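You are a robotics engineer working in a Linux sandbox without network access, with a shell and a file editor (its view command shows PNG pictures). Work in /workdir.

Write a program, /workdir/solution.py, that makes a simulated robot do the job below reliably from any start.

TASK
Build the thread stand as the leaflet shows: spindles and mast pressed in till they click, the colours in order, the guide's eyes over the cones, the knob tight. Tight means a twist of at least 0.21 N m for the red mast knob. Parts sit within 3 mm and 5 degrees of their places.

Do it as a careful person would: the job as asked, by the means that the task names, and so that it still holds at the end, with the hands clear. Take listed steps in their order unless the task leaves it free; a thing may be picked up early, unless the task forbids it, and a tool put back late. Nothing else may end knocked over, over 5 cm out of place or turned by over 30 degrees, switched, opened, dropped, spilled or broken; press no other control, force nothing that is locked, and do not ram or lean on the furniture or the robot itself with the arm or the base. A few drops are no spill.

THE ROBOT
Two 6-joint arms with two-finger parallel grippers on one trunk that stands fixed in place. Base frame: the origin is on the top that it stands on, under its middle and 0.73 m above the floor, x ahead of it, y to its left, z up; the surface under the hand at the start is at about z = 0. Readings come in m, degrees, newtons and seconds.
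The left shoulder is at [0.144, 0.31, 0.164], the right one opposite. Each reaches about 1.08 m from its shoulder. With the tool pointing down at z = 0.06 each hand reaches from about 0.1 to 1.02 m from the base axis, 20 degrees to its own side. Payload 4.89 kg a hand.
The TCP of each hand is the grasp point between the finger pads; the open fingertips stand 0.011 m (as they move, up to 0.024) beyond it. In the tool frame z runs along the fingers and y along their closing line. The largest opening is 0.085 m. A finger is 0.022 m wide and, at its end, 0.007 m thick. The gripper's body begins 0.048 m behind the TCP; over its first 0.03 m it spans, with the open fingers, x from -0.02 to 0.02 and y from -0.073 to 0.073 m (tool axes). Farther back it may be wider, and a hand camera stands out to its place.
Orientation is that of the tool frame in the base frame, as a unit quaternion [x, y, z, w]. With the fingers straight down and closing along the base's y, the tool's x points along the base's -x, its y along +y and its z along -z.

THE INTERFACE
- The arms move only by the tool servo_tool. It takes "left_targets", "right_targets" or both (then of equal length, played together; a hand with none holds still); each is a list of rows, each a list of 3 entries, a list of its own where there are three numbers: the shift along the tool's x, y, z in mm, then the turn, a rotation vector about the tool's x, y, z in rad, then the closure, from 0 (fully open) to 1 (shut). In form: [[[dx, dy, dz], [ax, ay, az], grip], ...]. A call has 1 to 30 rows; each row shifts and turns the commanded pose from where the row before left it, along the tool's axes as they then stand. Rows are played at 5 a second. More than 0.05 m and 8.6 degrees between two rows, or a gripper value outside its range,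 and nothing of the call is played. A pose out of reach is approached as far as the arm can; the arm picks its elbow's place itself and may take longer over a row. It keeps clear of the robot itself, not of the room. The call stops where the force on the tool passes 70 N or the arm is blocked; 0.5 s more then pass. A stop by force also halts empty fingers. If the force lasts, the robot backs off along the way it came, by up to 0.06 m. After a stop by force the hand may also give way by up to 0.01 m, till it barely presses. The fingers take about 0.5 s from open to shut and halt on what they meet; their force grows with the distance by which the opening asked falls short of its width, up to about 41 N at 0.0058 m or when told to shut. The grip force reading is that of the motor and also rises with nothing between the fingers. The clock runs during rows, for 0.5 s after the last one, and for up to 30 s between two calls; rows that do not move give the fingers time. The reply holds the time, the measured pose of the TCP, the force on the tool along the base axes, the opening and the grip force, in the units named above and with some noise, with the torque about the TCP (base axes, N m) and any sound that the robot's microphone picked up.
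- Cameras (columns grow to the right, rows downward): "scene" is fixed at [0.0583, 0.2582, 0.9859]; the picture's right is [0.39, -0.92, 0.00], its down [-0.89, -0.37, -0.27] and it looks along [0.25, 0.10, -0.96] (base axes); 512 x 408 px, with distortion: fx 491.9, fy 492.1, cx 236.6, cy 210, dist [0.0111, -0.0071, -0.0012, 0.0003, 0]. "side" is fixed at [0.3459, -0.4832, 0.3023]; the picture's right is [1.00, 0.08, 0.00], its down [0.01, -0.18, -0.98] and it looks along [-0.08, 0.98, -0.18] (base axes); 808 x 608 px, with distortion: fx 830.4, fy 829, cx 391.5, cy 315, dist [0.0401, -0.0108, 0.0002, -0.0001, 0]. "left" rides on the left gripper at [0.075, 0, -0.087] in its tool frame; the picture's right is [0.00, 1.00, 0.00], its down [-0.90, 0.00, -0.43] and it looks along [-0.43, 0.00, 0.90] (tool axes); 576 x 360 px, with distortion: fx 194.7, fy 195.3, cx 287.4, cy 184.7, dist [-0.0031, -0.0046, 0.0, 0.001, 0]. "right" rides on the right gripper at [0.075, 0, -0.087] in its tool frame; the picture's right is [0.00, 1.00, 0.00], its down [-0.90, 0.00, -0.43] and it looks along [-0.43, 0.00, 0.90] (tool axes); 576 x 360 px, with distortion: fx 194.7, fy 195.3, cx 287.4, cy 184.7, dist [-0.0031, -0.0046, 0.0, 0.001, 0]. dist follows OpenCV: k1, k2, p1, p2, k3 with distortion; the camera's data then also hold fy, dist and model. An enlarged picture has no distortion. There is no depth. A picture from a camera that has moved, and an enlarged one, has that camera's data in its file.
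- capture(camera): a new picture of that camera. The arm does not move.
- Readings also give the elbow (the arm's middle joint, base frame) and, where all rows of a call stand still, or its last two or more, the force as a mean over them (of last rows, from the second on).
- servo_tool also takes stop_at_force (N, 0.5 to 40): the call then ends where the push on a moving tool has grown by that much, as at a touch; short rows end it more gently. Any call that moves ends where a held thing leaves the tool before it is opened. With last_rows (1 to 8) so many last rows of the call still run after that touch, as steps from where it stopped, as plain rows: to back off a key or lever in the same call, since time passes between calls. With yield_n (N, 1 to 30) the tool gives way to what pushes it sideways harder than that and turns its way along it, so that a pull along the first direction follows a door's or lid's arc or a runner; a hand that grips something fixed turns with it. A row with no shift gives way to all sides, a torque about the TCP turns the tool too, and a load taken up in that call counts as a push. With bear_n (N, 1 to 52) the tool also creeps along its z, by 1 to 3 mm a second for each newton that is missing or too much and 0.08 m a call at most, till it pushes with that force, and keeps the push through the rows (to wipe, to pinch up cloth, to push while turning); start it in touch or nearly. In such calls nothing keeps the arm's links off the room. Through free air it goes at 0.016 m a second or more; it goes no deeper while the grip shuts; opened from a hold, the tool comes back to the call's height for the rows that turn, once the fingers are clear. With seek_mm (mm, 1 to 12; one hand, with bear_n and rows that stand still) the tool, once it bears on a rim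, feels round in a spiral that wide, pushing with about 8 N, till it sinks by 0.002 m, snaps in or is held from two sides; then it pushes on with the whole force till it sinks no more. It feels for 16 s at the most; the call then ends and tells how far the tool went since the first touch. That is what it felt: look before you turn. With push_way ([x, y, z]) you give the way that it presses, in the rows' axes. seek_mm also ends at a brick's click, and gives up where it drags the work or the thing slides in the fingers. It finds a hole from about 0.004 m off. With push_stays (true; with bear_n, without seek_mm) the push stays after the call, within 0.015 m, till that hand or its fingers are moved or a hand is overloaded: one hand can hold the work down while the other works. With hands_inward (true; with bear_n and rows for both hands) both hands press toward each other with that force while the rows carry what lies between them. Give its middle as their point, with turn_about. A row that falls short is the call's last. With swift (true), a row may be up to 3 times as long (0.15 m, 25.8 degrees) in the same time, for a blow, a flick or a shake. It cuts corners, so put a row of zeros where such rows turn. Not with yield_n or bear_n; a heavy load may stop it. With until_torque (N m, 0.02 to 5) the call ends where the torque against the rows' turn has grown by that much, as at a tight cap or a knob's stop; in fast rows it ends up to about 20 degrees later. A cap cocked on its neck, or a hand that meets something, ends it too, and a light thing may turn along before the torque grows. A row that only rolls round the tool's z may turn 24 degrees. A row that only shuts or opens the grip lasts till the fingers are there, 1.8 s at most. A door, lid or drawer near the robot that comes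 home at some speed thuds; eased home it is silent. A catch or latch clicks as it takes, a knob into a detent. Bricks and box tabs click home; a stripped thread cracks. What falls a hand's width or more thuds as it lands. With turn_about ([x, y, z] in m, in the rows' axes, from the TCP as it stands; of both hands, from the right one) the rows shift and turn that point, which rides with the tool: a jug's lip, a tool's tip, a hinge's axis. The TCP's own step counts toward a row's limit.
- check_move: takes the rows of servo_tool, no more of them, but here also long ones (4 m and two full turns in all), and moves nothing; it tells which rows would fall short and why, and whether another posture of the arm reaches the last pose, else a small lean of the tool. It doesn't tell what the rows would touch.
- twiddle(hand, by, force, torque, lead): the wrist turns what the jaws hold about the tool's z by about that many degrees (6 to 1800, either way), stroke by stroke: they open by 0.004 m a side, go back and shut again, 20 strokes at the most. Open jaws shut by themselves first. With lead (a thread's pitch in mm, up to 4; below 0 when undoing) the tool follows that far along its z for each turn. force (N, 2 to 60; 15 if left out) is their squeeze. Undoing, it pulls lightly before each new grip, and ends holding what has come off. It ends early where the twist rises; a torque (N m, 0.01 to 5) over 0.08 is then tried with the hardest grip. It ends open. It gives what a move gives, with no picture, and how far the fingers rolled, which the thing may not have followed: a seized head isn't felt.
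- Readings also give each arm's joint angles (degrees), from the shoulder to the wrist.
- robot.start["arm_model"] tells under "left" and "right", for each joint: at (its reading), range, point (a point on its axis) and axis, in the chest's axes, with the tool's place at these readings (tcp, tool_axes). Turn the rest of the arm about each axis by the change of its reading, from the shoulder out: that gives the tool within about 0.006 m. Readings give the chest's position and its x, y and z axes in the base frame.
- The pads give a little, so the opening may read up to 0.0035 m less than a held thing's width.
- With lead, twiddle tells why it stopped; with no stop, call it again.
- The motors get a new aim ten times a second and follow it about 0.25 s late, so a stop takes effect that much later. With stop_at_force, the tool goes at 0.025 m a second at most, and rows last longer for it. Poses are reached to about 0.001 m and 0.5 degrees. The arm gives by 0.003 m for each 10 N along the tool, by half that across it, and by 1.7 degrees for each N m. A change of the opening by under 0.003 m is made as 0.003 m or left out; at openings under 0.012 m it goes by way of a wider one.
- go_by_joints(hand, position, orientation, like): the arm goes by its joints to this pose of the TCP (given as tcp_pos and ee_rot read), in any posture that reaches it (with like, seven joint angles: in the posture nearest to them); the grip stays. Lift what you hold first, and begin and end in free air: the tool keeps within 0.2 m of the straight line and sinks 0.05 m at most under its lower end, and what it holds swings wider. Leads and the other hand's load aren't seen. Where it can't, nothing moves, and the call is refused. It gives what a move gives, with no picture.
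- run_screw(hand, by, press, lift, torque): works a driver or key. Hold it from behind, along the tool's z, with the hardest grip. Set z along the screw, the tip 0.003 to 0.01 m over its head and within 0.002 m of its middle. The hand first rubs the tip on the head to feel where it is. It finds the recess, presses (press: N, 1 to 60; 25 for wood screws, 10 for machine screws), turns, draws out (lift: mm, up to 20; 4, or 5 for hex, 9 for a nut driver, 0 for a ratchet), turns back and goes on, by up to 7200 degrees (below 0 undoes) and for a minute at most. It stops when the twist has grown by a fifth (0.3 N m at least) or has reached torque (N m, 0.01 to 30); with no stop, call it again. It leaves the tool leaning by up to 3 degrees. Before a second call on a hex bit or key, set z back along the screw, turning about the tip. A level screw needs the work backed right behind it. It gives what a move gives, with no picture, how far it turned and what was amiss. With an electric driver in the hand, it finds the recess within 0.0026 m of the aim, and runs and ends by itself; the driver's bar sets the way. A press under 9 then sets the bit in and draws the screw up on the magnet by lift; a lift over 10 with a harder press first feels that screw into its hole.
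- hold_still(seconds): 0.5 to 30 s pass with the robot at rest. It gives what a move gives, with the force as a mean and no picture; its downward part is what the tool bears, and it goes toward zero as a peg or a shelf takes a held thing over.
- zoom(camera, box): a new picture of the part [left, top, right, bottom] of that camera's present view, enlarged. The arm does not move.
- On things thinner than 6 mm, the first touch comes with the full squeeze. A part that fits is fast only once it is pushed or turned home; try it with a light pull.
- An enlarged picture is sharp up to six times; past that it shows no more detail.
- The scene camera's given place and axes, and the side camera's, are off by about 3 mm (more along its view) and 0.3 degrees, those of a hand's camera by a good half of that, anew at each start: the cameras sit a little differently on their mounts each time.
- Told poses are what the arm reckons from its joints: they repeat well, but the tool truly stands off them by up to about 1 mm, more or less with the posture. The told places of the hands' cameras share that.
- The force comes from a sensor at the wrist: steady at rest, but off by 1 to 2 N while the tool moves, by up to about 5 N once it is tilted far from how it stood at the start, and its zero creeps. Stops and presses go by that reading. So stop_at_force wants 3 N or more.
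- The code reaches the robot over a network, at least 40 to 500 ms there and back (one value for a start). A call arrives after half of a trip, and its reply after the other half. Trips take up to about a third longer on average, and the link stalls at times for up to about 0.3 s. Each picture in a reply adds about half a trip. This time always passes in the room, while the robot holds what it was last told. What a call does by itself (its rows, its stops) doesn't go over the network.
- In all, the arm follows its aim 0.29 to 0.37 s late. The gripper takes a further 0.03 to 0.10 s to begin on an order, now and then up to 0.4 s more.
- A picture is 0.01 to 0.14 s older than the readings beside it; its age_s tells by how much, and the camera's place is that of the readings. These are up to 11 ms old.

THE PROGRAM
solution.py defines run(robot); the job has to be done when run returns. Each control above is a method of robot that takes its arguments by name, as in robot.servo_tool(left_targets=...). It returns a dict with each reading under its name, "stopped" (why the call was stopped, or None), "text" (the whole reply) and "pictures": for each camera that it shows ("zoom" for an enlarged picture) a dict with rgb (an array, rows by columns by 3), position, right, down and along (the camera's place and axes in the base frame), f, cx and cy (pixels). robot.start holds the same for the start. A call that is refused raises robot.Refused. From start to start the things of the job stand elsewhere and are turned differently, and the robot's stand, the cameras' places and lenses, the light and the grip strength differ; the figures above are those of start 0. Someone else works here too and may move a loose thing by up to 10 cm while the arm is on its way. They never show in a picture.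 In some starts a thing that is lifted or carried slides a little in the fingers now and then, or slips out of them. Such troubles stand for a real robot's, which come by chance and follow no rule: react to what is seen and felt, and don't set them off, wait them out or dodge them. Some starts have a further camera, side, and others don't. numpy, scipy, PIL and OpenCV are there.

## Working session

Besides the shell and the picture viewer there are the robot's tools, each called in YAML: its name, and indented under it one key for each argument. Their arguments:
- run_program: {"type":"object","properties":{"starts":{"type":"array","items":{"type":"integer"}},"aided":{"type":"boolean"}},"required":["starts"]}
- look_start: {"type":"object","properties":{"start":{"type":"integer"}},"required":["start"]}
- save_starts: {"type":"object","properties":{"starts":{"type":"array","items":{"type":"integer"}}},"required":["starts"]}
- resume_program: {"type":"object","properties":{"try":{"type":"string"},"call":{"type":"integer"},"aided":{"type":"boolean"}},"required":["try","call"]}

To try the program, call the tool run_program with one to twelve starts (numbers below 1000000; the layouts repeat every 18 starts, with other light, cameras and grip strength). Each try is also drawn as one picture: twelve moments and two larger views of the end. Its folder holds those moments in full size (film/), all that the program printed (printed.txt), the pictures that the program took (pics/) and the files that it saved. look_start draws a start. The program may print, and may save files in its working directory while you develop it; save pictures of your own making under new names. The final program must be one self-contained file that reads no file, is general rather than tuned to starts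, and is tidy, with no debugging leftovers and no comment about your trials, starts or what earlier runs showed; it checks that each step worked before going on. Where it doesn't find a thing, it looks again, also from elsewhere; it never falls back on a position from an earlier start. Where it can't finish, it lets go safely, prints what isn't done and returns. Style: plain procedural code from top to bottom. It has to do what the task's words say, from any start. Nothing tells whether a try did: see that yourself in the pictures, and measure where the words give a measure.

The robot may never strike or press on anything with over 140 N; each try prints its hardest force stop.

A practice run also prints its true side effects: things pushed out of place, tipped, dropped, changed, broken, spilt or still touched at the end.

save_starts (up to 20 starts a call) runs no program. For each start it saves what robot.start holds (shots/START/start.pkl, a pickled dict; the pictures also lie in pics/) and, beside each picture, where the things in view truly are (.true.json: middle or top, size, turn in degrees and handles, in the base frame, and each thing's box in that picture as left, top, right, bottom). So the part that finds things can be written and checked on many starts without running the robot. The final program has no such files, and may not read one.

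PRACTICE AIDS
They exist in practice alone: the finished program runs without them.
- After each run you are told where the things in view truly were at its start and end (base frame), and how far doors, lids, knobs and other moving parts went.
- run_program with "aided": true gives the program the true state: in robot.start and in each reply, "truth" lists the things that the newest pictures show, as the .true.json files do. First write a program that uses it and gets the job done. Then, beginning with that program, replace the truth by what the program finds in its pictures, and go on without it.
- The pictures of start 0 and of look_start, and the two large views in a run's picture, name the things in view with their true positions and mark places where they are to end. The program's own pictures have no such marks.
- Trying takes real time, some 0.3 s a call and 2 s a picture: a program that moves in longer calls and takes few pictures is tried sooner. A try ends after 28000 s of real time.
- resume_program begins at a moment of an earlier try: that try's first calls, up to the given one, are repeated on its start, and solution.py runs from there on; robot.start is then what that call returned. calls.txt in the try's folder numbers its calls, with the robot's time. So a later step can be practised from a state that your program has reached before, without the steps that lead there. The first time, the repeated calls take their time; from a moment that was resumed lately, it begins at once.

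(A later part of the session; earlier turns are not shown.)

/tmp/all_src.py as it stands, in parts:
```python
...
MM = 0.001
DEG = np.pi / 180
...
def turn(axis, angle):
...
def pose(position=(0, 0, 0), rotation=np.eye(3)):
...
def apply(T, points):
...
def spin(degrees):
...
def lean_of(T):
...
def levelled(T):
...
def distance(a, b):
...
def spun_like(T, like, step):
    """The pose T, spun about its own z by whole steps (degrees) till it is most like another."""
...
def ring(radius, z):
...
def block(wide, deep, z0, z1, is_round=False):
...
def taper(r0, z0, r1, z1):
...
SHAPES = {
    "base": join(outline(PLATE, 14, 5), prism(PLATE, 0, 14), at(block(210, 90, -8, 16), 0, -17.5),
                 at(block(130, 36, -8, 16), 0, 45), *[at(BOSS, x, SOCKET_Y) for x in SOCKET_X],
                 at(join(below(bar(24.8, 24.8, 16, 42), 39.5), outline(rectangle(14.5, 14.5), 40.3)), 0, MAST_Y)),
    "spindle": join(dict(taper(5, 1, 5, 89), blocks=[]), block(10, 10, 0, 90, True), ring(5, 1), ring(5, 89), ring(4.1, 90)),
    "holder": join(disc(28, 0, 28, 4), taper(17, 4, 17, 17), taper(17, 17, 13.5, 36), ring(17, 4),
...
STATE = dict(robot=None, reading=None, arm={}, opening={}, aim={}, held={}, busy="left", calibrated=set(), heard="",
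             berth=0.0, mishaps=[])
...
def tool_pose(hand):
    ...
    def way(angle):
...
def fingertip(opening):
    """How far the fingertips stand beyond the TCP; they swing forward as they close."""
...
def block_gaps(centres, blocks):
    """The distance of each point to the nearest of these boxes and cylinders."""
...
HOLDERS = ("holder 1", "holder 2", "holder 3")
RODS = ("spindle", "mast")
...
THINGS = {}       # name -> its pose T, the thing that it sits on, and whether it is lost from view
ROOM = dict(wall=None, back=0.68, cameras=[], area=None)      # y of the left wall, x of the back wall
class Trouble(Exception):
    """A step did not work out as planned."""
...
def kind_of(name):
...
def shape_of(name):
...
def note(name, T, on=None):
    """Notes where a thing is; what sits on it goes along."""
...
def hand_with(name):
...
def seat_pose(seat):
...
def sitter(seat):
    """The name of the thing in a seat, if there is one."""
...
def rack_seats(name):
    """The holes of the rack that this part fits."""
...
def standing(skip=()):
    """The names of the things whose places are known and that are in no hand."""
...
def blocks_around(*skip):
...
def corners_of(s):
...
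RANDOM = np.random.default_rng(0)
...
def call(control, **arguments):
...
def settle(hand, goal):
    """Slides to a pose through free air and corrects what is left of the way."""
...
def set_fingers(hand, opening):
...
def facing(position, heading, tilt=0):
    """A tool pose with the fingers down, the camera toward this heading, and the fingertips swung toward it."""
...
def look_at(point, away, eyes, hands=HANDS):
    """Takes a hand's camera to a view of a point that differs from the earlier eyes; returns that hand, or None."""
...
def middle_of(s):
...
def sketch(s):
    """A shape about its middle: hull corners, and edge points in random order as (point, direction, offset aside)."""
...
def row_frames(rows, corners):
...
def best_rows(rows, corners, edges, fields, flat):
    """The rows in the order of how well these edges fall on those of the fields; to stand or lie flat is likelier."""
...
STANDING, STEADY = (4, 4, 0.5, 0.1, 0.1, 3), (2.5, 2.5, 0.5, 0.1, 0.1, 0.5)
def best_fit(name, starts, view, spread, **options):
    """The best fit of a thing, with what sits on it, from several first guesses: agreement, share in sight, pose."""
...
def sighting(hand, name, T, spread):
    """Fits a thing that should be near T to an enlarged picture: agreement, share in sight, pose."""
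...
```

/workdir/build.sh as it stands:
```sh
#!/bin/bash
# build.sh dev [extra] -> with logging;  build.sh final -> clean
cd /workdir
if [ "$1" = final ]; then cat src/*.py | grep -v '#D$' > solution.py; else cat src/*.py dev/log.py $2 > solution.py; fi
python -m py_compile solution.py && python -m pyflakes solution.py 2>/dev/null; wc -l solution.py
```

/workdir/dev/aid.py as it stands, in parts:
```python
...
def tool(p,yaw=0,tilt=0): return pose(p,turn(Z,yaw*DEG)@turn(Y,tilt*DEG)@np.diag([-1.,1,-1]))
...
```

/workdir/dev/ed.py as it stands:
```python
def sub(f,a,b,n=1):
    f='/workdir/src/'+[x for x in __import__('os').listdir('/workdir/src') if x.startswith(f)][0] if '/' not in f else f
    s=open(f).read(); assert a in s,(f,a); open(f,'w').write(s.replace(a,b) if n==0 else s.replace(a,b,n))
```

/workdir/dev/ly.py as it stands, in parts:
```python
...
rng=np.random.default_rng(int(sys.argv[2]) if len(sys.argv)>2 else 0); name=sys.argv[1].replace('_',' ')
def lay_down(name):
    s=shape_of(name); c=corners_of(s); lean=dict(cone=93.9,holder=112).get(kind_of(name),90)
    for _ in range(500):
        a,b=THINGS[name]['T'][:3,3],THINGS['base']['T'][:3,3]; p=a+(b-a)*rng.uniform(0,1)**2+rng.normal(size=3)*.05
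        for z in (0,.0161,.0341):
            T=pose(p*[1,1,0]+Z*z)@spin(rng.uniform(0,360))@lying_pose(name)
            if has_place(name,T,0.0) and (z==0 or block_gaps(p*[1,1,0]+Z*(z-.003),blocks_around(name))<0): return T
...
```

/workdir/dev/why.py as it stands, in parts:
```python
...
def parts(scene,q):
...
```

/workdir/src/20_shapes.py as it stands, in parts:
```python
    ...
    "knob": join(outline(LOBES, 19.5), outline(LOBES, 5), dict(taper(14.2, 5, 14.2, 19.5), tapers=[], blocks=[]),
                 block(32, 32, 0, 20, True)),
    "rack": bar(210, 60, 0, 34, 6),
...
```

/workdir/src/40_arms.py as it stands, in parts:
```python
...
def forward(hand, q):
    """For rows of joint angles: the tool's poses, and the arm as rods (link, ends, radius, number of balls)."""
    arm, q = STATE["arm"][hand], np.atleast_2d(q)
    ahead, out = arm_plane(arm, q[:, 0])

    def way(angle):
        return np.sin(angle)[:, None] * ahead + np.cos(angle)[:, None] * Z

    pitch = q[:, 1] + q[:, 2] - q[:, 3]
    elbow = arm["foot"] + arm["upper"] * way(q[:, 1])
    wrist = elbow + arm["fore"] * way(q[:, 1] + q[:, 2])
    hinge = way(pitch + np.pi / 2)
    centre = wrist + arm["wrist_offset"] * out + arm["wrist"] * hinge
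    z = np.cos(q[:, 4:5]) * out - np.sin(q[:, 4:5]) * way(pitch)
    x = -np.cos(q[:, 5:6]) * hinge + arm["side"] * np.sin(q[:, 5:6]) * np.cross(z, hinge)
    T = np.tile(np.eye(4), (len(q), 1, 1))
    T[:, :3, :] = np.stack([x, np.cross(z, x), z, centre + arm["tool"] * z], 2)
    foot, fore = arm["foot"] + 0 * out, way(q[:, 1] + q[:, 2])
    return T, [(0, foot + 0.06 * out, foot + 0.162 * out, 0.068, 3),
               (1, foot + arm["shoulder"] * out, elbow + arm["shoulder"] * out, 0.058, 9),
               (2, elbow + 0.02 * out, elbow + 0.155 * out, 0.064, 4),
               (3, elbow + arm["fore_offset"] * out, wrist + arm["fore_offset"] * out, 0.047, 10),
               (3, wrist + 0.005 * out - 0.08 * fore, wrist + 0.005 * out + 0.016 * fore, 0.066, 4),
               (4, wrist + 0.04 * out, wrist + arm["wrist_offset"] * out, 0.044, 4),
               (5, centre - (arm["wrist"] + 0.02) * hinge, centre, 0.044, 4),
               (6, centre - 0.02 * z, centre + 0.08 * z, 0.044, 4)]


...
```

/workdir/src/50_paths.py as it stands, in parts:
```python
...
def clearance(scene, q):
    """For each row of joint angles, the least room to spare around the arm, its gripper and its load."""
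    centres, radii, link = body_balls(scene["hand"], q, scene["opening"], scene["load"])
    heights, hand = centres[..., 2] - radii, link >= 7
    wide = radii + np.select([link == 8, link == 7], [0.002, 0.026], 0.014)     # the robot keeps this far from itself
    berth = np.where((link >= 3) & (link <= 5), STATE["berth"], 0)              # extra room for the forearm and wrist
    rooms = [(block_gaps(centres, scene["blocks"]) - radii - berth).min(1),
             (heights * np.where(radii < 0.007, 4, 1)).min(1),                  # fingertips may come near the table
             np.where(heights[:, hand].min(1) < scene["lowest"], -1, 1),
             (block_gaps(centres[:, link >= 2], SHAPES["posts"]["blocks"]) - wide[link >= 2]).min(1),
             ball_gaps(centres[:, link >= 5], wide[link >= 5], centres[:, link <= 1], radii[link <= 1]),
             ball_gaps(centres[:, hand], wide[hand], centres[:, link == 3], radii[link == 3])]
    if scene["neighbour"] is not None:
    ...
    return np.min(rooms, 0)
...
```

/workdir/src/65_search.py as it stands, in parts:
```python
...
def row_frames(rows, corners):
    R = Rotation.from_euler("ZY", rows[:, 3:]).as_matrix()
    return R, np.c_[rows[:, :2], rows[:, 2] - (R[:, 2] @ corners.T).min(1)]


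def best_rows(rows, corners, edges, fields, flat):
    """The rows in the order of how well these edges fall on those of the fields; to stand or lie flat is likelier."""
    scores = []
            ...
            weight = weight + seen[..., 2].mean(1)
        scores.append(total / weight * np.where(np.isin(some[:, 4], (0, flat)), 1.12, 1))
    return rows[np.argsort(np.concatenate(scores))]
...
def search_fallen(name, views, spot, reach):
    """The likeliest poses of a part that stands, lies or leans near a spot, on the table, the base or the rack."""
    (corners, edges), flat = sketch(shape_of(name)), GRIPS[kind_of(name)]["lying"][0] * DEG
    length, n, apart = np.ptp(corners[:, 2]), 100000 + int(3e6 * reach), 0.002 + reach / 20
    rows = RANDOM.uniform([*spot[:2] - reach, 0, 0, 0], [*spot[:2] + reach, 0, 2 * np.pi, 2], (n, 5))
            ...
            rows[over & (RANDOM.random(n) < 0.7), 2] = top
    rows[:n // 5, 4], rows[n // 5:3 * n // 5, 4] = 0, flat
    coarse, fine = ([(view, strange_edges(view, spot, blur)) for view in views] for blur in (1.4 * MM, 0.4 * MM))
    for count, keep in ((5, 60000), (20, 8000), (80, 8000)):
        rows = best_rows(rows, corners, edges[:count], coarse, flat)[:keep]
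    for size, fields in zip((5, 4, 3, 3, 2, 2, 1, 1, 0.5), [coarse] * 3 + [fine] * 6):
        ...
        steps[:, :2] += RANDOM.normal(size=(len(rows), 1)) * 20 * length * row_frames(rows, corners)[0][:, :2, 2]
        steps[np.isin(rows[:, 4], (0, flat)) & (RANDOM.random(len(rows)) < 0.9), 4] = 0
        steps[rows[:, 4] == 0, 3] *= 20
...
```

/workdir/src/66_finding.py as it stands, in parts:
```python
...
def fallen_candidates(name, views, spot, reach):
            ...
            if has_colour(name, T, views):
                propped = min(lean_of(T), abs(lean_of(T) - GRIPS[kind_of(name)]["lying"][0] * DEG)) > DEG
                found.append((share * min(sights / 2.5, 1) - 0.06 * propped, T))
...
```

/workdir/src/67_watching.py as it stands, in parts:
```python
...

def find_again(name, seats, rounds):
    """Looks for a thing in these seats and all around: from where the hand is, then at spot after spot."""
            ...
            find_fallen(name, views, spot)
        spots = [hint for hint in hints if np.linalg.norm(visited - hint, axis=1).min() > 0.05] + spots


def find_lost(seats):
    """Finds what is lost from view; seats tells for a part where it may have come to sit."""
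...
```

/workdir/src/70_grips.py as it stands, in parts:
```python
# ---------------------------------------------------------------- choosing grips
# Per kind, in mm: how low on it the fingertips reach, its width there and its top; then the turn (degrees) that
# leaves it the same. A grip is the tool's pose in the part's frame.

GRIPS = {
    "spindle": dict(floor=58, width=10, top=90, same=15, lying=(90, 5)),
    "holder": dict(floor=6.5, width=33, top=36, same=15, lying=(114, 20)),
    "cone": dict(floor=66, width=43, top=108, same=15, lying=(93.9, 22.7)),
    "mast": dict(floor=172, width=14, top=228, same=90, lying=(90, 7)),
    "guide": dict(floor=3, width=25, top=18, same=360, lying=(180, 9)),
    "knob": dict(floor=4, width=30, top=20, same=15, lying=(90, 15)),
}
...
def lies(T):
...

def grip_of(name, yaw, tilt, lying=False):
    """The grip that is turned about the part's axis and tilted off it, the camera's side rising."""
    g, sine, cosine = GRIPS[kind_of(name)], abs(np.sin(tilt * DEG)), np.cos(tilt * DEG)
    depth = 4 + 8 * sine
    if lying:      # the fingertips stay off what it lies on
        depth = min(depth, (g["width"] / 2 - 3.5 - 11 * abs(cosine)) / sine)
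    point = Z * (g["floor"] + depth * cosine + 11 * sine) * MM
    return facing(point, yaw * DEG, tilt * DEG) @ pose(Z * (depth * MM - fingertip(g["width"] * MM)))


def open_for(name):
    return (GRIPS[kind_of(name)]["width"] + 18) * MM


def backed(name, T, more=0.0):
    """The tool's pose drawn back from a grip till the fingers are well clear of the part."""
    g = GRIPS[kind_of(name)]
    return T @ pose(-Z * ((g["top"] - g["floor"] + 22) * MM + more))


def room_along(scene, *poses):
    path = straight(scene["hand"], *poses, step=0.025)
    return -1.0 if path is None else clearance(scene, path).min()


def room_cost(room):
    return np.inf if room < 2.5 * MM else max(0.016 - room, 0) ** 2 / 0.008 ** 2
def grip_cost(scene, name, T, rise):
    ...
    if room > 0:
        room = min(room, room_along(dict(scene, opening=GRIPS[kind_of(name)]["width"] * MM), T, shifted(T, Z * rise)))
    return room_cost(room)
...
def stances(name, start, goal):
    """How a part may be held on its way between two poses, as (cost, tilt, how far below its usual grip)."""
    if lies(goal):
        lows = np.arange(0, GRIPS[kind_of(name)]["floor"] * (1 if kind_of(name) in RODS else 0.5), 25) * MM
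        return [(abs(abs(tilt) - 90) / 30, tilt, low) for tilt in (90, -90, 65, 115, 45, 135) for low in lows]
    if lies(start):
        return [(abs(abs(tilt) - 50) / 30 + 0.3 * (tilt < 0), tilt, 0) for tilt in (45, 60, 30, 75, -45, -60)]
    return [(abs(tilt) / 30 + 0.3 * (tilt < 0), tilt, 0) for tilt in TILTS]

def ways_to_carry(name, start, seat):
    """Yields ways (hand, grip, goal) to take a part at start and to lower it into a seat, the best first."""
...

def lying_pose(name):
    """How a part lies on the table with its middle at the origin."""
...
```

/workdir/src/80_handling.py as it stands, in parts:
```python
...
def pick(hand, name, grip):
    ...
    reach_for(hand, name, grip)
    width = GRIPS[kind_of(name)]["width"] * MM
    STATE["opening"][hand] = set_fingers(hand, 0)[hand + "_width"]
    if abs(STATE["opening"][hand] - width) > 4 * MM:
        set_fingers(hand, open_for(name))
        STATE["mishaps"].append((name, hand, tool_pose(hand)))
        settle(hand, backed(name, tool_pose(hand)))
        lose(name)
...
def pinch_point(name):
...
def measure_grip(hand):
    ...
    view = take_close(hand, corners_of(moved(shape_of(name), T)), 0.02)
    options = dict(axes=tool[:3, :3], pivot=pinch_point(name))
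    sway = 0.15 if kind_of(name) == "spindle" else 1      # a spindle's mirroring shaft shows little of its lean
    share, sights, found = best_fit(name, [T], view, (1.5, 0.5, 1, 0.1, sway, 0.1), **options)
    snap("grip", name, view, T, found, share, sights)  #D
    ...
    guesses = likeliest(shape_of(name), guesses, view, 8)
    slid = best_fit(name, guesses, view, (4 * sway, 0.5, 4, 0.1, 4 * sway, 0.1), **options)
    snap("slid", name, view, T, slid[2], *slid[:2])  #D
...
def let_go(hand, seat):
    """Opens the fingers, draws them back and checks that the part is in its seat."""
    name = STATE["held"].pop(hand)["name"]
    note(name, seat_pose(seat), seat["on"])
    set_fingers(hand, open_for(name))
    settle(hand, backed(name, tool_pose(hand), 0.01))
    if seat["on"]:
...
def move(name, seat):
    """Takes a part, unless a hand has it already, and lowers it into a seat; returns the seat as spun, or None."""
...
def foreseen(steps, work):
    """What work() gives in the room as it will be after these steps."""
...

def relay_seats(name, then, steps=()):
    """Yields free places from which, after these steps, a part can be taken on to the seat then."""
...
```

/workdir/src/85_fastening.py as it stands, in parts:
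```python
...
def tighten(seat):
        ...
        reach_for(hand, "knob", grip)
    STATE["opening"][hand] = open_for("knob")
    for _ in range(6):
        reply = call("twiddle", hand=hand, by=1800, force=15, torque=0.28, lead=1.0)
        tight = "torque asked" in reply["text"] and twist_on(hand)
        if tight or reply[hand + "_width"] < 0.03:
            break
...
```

```bash
cd /workdir && python - <<'E'
exec(open('dev/ed.py').read())
# knob model
sub('20','''                 block(32, 32, 0, 20, True)),''','''                 dict(taper(7.5, 0, 7.5, 5), blocks=[]), ring(7.5, 0), ring(3.1, 0), block(32, 32, 0, 20, True)),''')
# neck of the upper arm
sub('40','''    foot, fore = arm["foot"] + 0 * out, way(q[:, 1] + q[:, 2])
    return T, [(0, foot + 0.06 * out, foot + 0.162 * out, 0.068, 3),
               (1, foot + arm["shoulder"] * out, elbow + arm["shoulder"] * out, 0.058, 9),''','''    shoulder, upper, fore = arm["foot"] + arm["shoulder"] * out, way(q[:, 1]), way(q[:, 1] + q[:, 2])
    return T, [(0, arm["foot"] + 0.06 * out, arm["foot"] + 0.162 * out, 0.068, 3),
               (1, shoulder + 0.04 * upper, shoulder + 0.075 * upper, 0.078, 2),
               (1, shoulder, shoulder + arm["upper"] * upper, 0.058, 9),''')
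sub('50','''    berth = np.where((link >= 3) & (link <= 5), STATE["berth"], 0)              # extra room for the forearm and wrist''',
'''    berth = np.where((link >= 1) & (link <= 5), STATE["berth"], 0)              # extra room once an arm has touched''')
# resting leans
sub('70','''# Per kind, in mm: how low on it the fingertips reach, its width there and its top; then the turn (degrees) that
# leaves it the same. A grip is the tool's pose in the part's frame.
''','''# Per kind, in mm: how low on it the fingertips reach, its width there and its top; then, in degrees, the turn that
# leaves it the same, the leans at which it comes to rest, and the lean at which it is laid down (from there the
# guide tips back upright). A grip is the tool's pose in the part's frame.
''')
sub('70','same=15, lying=(90, 5))','same=15, rests=(0, 90), laid=90)')
sub('70','lying=(114, 20))','rests=(0, 114, 180), laid=114)')
sub('70','lying=(93.9, 22.7))','rests=(0, 93.9), laid=93.9)')
sub('70','lying=(90, 7))','rests=(0, 90), laid=90)')
sub('70','lying=(180, 9))','rests=(0, 172), laid=65)')
sub('70','lying=(90, 15))','rests=(0, 35, 90, 180), laid=90)')
sub('70','''def grip_of(name, yaw, tilt, lying=False):
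    """The grip that is turned about the part's axis and tilted off it, the camera's side rising."""
    g, sine, cosine = GRIPS[kind_of(name)], abs(np.sin(tilt * DEG)), np.cos(tilt * DEG)
    depth = 4 + 8 * sine
    if lying:      # the fingertips stay off what it lies on
        depth = min(depth, (g["width"] / 2 - 3.5 - 11 * abs(cosine)) / sine)
    point = Z * (g["floor"] + depth * cosine + 11 * sine) * MM
    return facing(point, yaw * DEG, tilt * DEG) @ pose(Z * (depth * MM - fingertip(g["width"] * MM)))


def open_for(name):
    return (GRIPS[kind_of(name)]["width"] + 18) * MM
''','''def upturned(T):
    return lean_of(T) > 145 * DEG


def width_of(name):
    """How wide a part is between the fingers; a holder that stands on its head is taken by its brim."""
    return (56 if name in HOLDERS and upturned(THINGS[name]["T"]) else GRIPS[kind_of(name)]["width"]) * MM


def grip_of(name, yaw, tilt, lying=False):
    """The grip that is turned about the part's axis and tilted off it, the camera's side rising."""
    sine, cosine = abs(np.sin(tilt * DEG)), np.cos(tilt * DEG)
    depth = 4 + 8 * sine
    if lying:      # the fingertips stay off what it lies on
        depth = min(depth, (width_of(name) / MM / 2 - 3.5 - 11 * abs(cosine)) / sine)
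    point = Z * (GRIPS[kind_of(name)]["floor"] + depth * cosine + 11 * sine) * MM
    return facing(point, yaw * DEG, tilt * DEG) @ pose(Z * (depth * MM - fingertip(width_of(name))))


def open_for(name):
    return width_of(name) + 18 * MM
''')
sub('70','''opening=GRIPS[kind_of(name)]["width"] * MM''','''opening=width_of(name)''',0)
sub('70','''    if lies(goal):
        lows = np.arange(0, GRIPS[kind_of(name)]["floor"] * (1 if kind_of(name) in RODS else 0.5), 25) * MM
        return [(abs(abs(tilt) - 90) / 30, tilt, low) for tilt in (90, -90, 65, 115, 45, 135) for low in lows]
    if lies(start):
        return [(abs(abs(tilt) - 50) / 30 + 0.3 * (tilt < 0), tilt, 0) for tilt in (45, 60, 30, 75, -45, -60)]
''','''    g = GRIPS[kind_of(name)]
    if lies(goal) and upturned(start):
        return [(i / 4, tilt, max(g["floor"] + 22 * abs(np.sin(tilt * DEG)) + 3 - g["top"], 0) * MM)
                for i, tilt in enumerate((150, -120, 135, -135, 120, -150, 165))]
    if lies(goal):
        lows = np.arange(0, g["floor"] * (1 if kind_of(name) in RODS else 0.5), 25) * MM
        return [(abs(abs(tilt) - 90) / 30, tilt, low) for tilt in (90, -90, 65, -65, 115, -115, 45, 135) for low in lows]
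    if lies(start):
        return [(abs(abs(tilt) - 50) / 30 + 0.3 * (tilt < 0), tilt, 0) for tilt in (45, 60, 30, 75, -45, -30, -60)]
''')
s=open('src/70_grips.py').read(); s=s[:s.index('def lying_pose(name):')]+'''def laid_pose(name):
    """A part's pose when it is laid on the table with its middle over the origin."""
    s = shape_of(name)
    R, middle = row_frames(np.array([[0, 0, 0, 0, GRIPS[kind_of(name)]["laid"] * DEG]]), s["points"] - middle_of(s))
    return pose(middle[0], R[0]) @ pose(-middle_of(s))


def table_seat(T):
    return dict(on=None, T=T, depth=0.0)


def free_seats(name, laid):
    """Places where a part can be stood or laid for a while: holes of the rack, or the roomiest spots among the parts."""
    if kind_of(name) in RODS and not laid:
        return [seat for seat in rack_seats(name) if not sitter(seat)]
    rests = [spin(yaw) for yaw in (range(0, 360, 90) if name == "guide" else (0,))]
    if laid:
        rests = [spin(yaw) @ laid_pose(name) for yaw in range(0, 360, 30)]
    spots = [(x, y, 0) for x in np.arange(0.1, 0.55, 0.035) for y in np.arange(-0.1, ROOM["wall"] - 0.1, 0.035)
             if cv2.pointPolygonTest(ROOM["area"], (x, y), True) > 0.02]
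    blocks, corners, places = blocks_around(name) + SHAPES["robot"]["blocks"], corners_of(shape_of(name)), []
    for spot, rest in product(spots, rests):
        T = pose(spot, THINGS["base"]["T"][:3, :3]) @ rest
        room = block_gaps(apply(T, corners), blocks).min()
        if room > 0.02 and distance(T, THINGS[name]["T"]) > 0.02:
            places.append((distance(T, THINGS["base"]["T"]) - 8 * min(room, 0.07), T))
    return [table_seat(T) for _, T in sorted(places, key=lambda place: place[0])[:150]]
'''; open('src/70_grips.py','w').write(s)
# fallen search
sub('65','''    R = Rotation.from_euler("ZY", rows[:, 3:]).as_matrix()
''','''    R = Rotation.from_euler("ZY", rows[:, 3:]).as_matrix() @ turn(Z, np.pi / 2)
''')
sub('65','''def best_rows(rows, corners, edges, fields, flat):
    """The rows in the order of how well these edges fall on those of the fields; to stand or lie flat is likelier."""''','''def best_rows(rows, corners, edges, fields, rests):
    """The rows in the order of how well these edges fall on those of the fields; the leans of rest are likelier."""''')
sub('65','np.isin(some[:, 4], (0, flat))','np.isin(some[:, 4], rests)')
sub('65','''    (corners, edges), flat = sketch(shape_of(name)), GRIPS[kind_of(name)]["lying"][0] * DEG
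    length, n, apart = np.ptp(corners[:, 2]), 100000''','''    (corners, edges), rests = sketch(shape_of(name)), np.array(GRIPS[kind_of(name)]["rests"]) * DEG
    length, n, apart = np.ptp(corners, axis=0).max(), 100000''')
sub('65','''    rows[:n // 5, 4], rows[n // 5:3 * n // 5, 4] = 0, flat
''','''    rows[:3 * n // 5, 4] = RANDOM.choice(np.r_[rests, rests[1:]], 3 * n // 5)
''')
sub('65','coarse, flat)','coarse, rests)')
sub('65','fields, flat)','fields, rests)')
sub('65','np.isin(rows[:, 4], (0, flat))','np.isin(rows[:, 4], rests)')
sub('66','''propped = min(lean_of(T), abs(lean_of(T) - GRIPS[kind_of(name)]["lying"][0] * DEG)) > DEG''','''propped = min(abs(lean_of(T) / DEG - rest) for rest in GRIPS[kind_of(name)]["rests"]) > 1''')
# which side is up
sub('67','''def find_again(name, seats, rounds):''','''def check_side(name):
    """A knob or a guide looks much the same upside down: a near view tells whether it is its underside that shows."""
    T, g = THINGS[name]["T"], GRIPS[name]
    hand = look_at(T[:3, 3], 0.17, []) or STATE["busy"]
    over = T @ pose(Z * g["top"] * MM, turn(Y, np.pi) @ turn(X, (g["rests"][-1] - 180) * DEG))
    upright, (share, _, over) = sighting(hand, name, T, STANDING)[0], sighting(hand, name, over, (4, 4, 1, 1, 1, 3))
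    if share > max(0.72, upright - 0.15 * (name == "knob")):      # the knob's top has no edges of its own
        note(name, over)


def find_again(name, seats, rounds):''')
sub('67','''min() > 0.05] + spots
''','''min() > 0.05] + spots
    if name in {"knob", "guide"} & set(standing()) and not THINGS[name]["on"] and lean_of(THINGS[name]["T"]) < 10 * DEG:
        check_side(name)
''')
# handling
sub('80','''    width = GRIPS[kind_of(name)]["width"] * MM
''','''    width = width_of(name)
''')
sub('80','''    options = dict(axes=tool[:3, :3], pivot=pinch_point(name))
    sway = 0.15 if kind_of(name) == "spindle" else 1      # a spindle's mirroring shaft shows little of its lean
    share, sights, found = best_fit(name, [T], view, (1.5, 0.5, 1, 0.1, sway, 0.1), **options)''','''    options = dict(axes=np.stack([np.cross(tool[:3, 1], T[:3, 2]), tool[:3, 1], T[:3, 2]], 1), pivot=pinch_point(name))
    sway = 0.15 if kind_of(name) == "spindle" else 1      # a spindle's mirroring shaft shows little of its lean
    twirl = 8 if name == "knob" else 0.1                  # the pads turn the knob till its lobes suit them
    share, sights, found = best_fit(name, [T], view, (1.5, 0.5, 1, 0.1, sway, twirl), **options)''')
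sub('80','(4 * sway, 0.5, 4, 0.1, 4 * sway, 0.1)','(4 * sway, 0.5, 4, 0.1, 4 * sway, twirl)')
sub('80','''    note(name, seat_pose(seat), seat["on"])
    set_fingers(hand, open_for(name))
''','''    set_fingers(hand, open_for(name))
    note(name, seat_pose(seat), seat["on"])
''')
s=open('src/80_handling.py').read(); s=s[:s.index('def relay_seats(')]+'''def leads_on(name, seat, then, steps):
    """Whether, after these steps, a part can be taken from a seat to the seat then; some have to stand up first."""
    if name in ("knob", "guide") and lies(seat["T"]):
        then = table_seat(levelled(seat["T"]))
    return foreseen([*steps, ([name], seat)], lambda: next(ways_to_carry(name, seat_pose(seat), then), None))


def relay_seats(name, then, steps=()):
    """Yields some free places that lead on to the seat then; a part is turned by a quarter at most on the way there."""
    T = THINGS[name]["T"]
    for laid in [False] * int(not upturned(T)) + [True] * int(lies(T)):
        yield from islice((seat for seat in free_seats(name, laid) if not then or leads_on(name, seat, then, steps)), 8)


def can_bring(name, seat):
    """Whether there is a grip that takes a part to a seat; one that lies may be set down another way round first."""
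    T = THINGS[name]["T"]
    return bool(next(ways_to_carry(name, T, seat), None)
                or lies(T) and next(ways_to_carry(name, T, table_seat(T)), None) and next(relay_seats(name, seat), None))


def set_aside(name, then=None, steps=()):
    """Sets a part down in a free place."""
    spun = next(filter(None, (move(name, seat) for seat in relay_seats(name, then, steps))), None)
    if spun is None:
        raise Trouble(f"there is no way to move the {name}")
    let_go(hand_with(name), spun)


def bring(name, seat):
    """Lowers a part into its seat, by way of free places where one grip does not serve both ends."""
    for relays_left in (2, 1, 0):
        spun = move(name, seat)
        if spun:
            return spun
        if relays_left:
            set_aside(name, seat)
    raise Trouble(f"there is no way to bring the {name} to its seat")
'''; open('src/80_handling.py','w').write(s)
sub('85','''    STATE["opening"][hand] = open_for("knob")
    for _ in range(6):''','''    STATE["opening"][hand] = open_for("knob")
    call("twiddle", hand=hand, by=360, force=15, torque=0.28, lead=1.0)
    high = pose([*THINGS["knob"]["T"][:2, 3], seat_pose(seat)[2, 3] + 6 * MM])      # the fingertips stay off the guide
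    settle(hand, spun_like(high @ grip_of("knob", 0, 0), tool_pose(hand), 1))
    for _ in range(6):''')
sub('./dev/ly.py','lying_pose(name)','REST(name)')
sub('./dev/ly.py','''def lay_down(name):''','''LEAN=float(os.environ.get('LEAN',0))
def REST(name):
    if not LEAN: return laid_pose(name)
    s=shape_of(name); R,m=row_frames(np.array([[0,0,0,0,LEAN*DEG]]),s['points']-middle_of(s)); return pose(m[0],R[0])@pose(-middle_of(s))
def lay_down(name):''')
sub('./dev/ly.py','rng=np','import os\nrng=np')
E
./build.sh dev; export OMP_NUM_THREADS=1 OPENBLAS_NUM_THREADS=1; (LEAN=180 timeout 550 python dev/ly.py knob > /tmp/l1.txt 2>&1 & LEAN=180 timeout 550 python dev/ly.py holder_1 > /tmp/l2.txt 2>&1; wait); cat /tmp/l1.txt /tmp/l2.txt | cut -c1-150
```

```text
2256 solution.py
0 [0.23 0.45 0.01] - there is no way to mov  6s
1 [0.32 0.47 0.01] P ok L150 R60 R0 11s
2 [0.41 0.37 0.01] P there is no way to mov  10s
3 [0.3  0.5  0.01] - there is no way to mov  9s
4 [0.23 0.33 0.01] - there is no way to mov  10s
5 [0.39 0.54 0.01] - there is no way to mov  6s
6 [0.34 0.56 0.01] P ok R135 R60 R0 8s
7 [0.29 0.34 0.01] P there is no way to mov  9s
8 [0.46 0.46 0.01] P there is no way to mov  11s
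9 [0.18 0.23 0.01] P there is no way to mov  18s
10 [0.26 0.36 0.01] - there is no way to mov  13s
11 [0.5  0.55 0.01] P ok L150 R60 R0 12s
12 [0.41 0.39 0.01] P ok L150 R60 R0 7s
13 [0.34 0.35 0.01] P there is no way to mov  9s
14 [0.48 0.68 0.01] P there is no way to mov  7s
15 [0.13 0.31 0.01] - there is no way to mov  7s
16 [0.   0.13 0.01] P there is no way to mov  11s
17 [0.16 0.4  0.01] - there is no way to mov  13s
knob 4 18
0 [0.21 0.25 0.02] P the fingers did not cl L135 5s
1 [0.29 0.24 0.03] P the fingers did not cl L135 13s
2 [0.19 0.02 0.02] P the fingers did not cl L120 2s
3 [0.23 0.33 0.03] P the fingers did not cl R150 17s
4 [0.18 0.12 0.02] P the fingers did not cl L120 3s
5 [0.35 0.07 0.02] P the fingers did not cl R150 2s
6 [0.16 0.12 0.02] P the fingers did not cl L120 3s
7 [0.22 0.06 0.02] P the fingers did not cl L120 3s
8 [0.16 0.25 0.02] P the fingers did not cl R135 13s
9 [0.03 0.1  0.02] P the fingers did not cl R150x R150 17s
10 [0.16 0.1  0.02] P the fingers did not cl L120 2s
11 [0.18 0.31 0.02] P there is no way to mov  16s
12 [0.14 0.22 0.02] P the fingers did not cl R150 8s
13 [ 0.32 -0.01  0.02] P the fingers did not cl R135 19s
14 [0.23 0.48 0.03] P there is no way to mov  20s
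15 [ 0.22 -0.02  0.02] P the fingers did not cl L120 6s
16 [0.13 0.14 0.02] P the fingers did not cl L135 10s
17 [0.16 0.08 0.02] P the fingers did not cl R135 6s
holder 1 0 18
```

```bash
cd /workdir && ls && wc -l src/* && cat dev/fake.py
```

```text
__pycache__
build.sh
dev
fk.sh
keep
lg.sh
mont.py
pics
runs
shots
solution.py
src
start0
tab.py
v
   179 src/10_geometry.py
    35 src/20_shapes.py
   225 src/30_vision.py
   182 src/40_arms.py
   107 src/45_things.py
   279 src/50_paths.py
    97 src/60_looking.py
   160 src/65_search.py
    86 src/66_finding.py
   189 src/67_watching.py
   184 src/70_grips.py
   285 src/80_handling.py
    88 src/85_fastening.py
   103 src/90_job.py
  2199 total
exec(open('/workdir/dev/off.py').read())
OUT=[]
class Fake:
    class Refused(Exception): pass
    def __init__(s,st): s.start=st; s.r=dict(st); s.t=0
    def reply(s,**k): s.r=dict(s.r,t=s.t,stopped=None,text=''); return dict(s.r,**k)
    def servo_tool(s,**k):
        h='left' if 'left_targets' in k else 'right'; T=tool_pose(h); rows=k[h+'_targets']; assert 1<=len(rows)<=30
        for d,a,g in rows[:3 if 'until_torque' in k else 30]:
            assert np.linalg.norm(d)<=50 and np.linalg.norm(a)<=8.6*DEG,(d,a)
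            T=T@pose(np.array(d)*MM,turn(a,1))
        if k.get('stop_at_force') and g==1 and h not in STATE['held']: T=shifted(T,Z*.004)
        s.t+=.7+.2*len(rows); q=solve_joints(h,T)
        if q is None: OUT.append('NOIK'); q=joints(h)
        w=.085*(1-g)
        if g==1:
            near=[n for n in THINGS if kind_of(n) in GRIPS and block_gaps(apply(T,Z*.018),placed_shape(n)['blocks'])<.008]
            w=STATE['held'][h]['width'] if h in STATE['held'] else GRIPS[kind_of(near[-1])]['width']*MM if near else 0
        s.r=dict(s.r); s.r.update({h+'_tcp_pos':T[:3,3].tolist(),h+'_ee_rot':Rotation.from_matrix(T[:3,:3]).as_quat().tolist(),h+'_joint angles':(np.insert(q,2,0)/DEG).tolist(),h+'_width':w})
        if 'bear_n' in k: return s.reply(text='heard: snap')
        if k.get('stop_at_force') and g==1: return s.reply(stopped='force')
        if 'until_torque' in k: return s.reply(stopped='torque grew',**{h+'_wrist_torque':[0,0,.3]})
        return s.reply()
    def check_move(s,**k): assert len(next(iter(k.values())))<=30; return dict(text='')
    def twiddle(s,**k): s.t+=160; return s.reply(text='torque asked')
def sighting(hand,name,T,*a,**k): return 1,1,T
def look_around(h): pass
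def sight_mast(h): pass
def measure_grip(h): pass
def calibrate_closely(hand):
    eyes=[]
    while len(eyes)<3 and look_at(THINGS["base"]["T"][:3,3],0.18,eyes,[hand]): pass
    if len(eyes)<3: OUT.append(f'cal{len(eyes)}')
    STATE['calibrated'].add(hand)
def survey(st):
    for h in HANDS: slide(h,shifted(tool_pose(h),Z*max(.34-tool_pose(h)[2,3],0)))
    ROOM["area"]=cv2.convexHull(np.vstack([corners_of(placed_shape(n)) for n in standing(BYSTANDERS)])[:,:2].astype(np.float32))
    TWEAK()
def TWEAK(): pass
def log(*a):
    if a[0]=='== step': OUT.append('|'+a[1][:2])
    if a[0]=='  way': OUT.append(a[2][0].upper()+a[3][5:]+('' if all(a[4]) else 'x'))
    if a[0]=='!! trouble': OUT.append('!')
_print=print
def print(*a): OUT.append('<'+str(a[0])+'>') if 'is built' not in str(a[0]) and '<'+str(a[0])+'>' not in OUT else None
if sys.argv[0].endswith('fake.py'):
  for l in map(int,sys.argv[1:]):
    st=setup(l); ROOM['cameras'].clear(); OUT.clear(); t0=time.time(); r=Fake(st); run(r)
    _print(l,' '.join(OUT).replace(' |','|'),f'sim {r.t:.0f} cpu {time.time()-t0:.0f}',flush=True)
```

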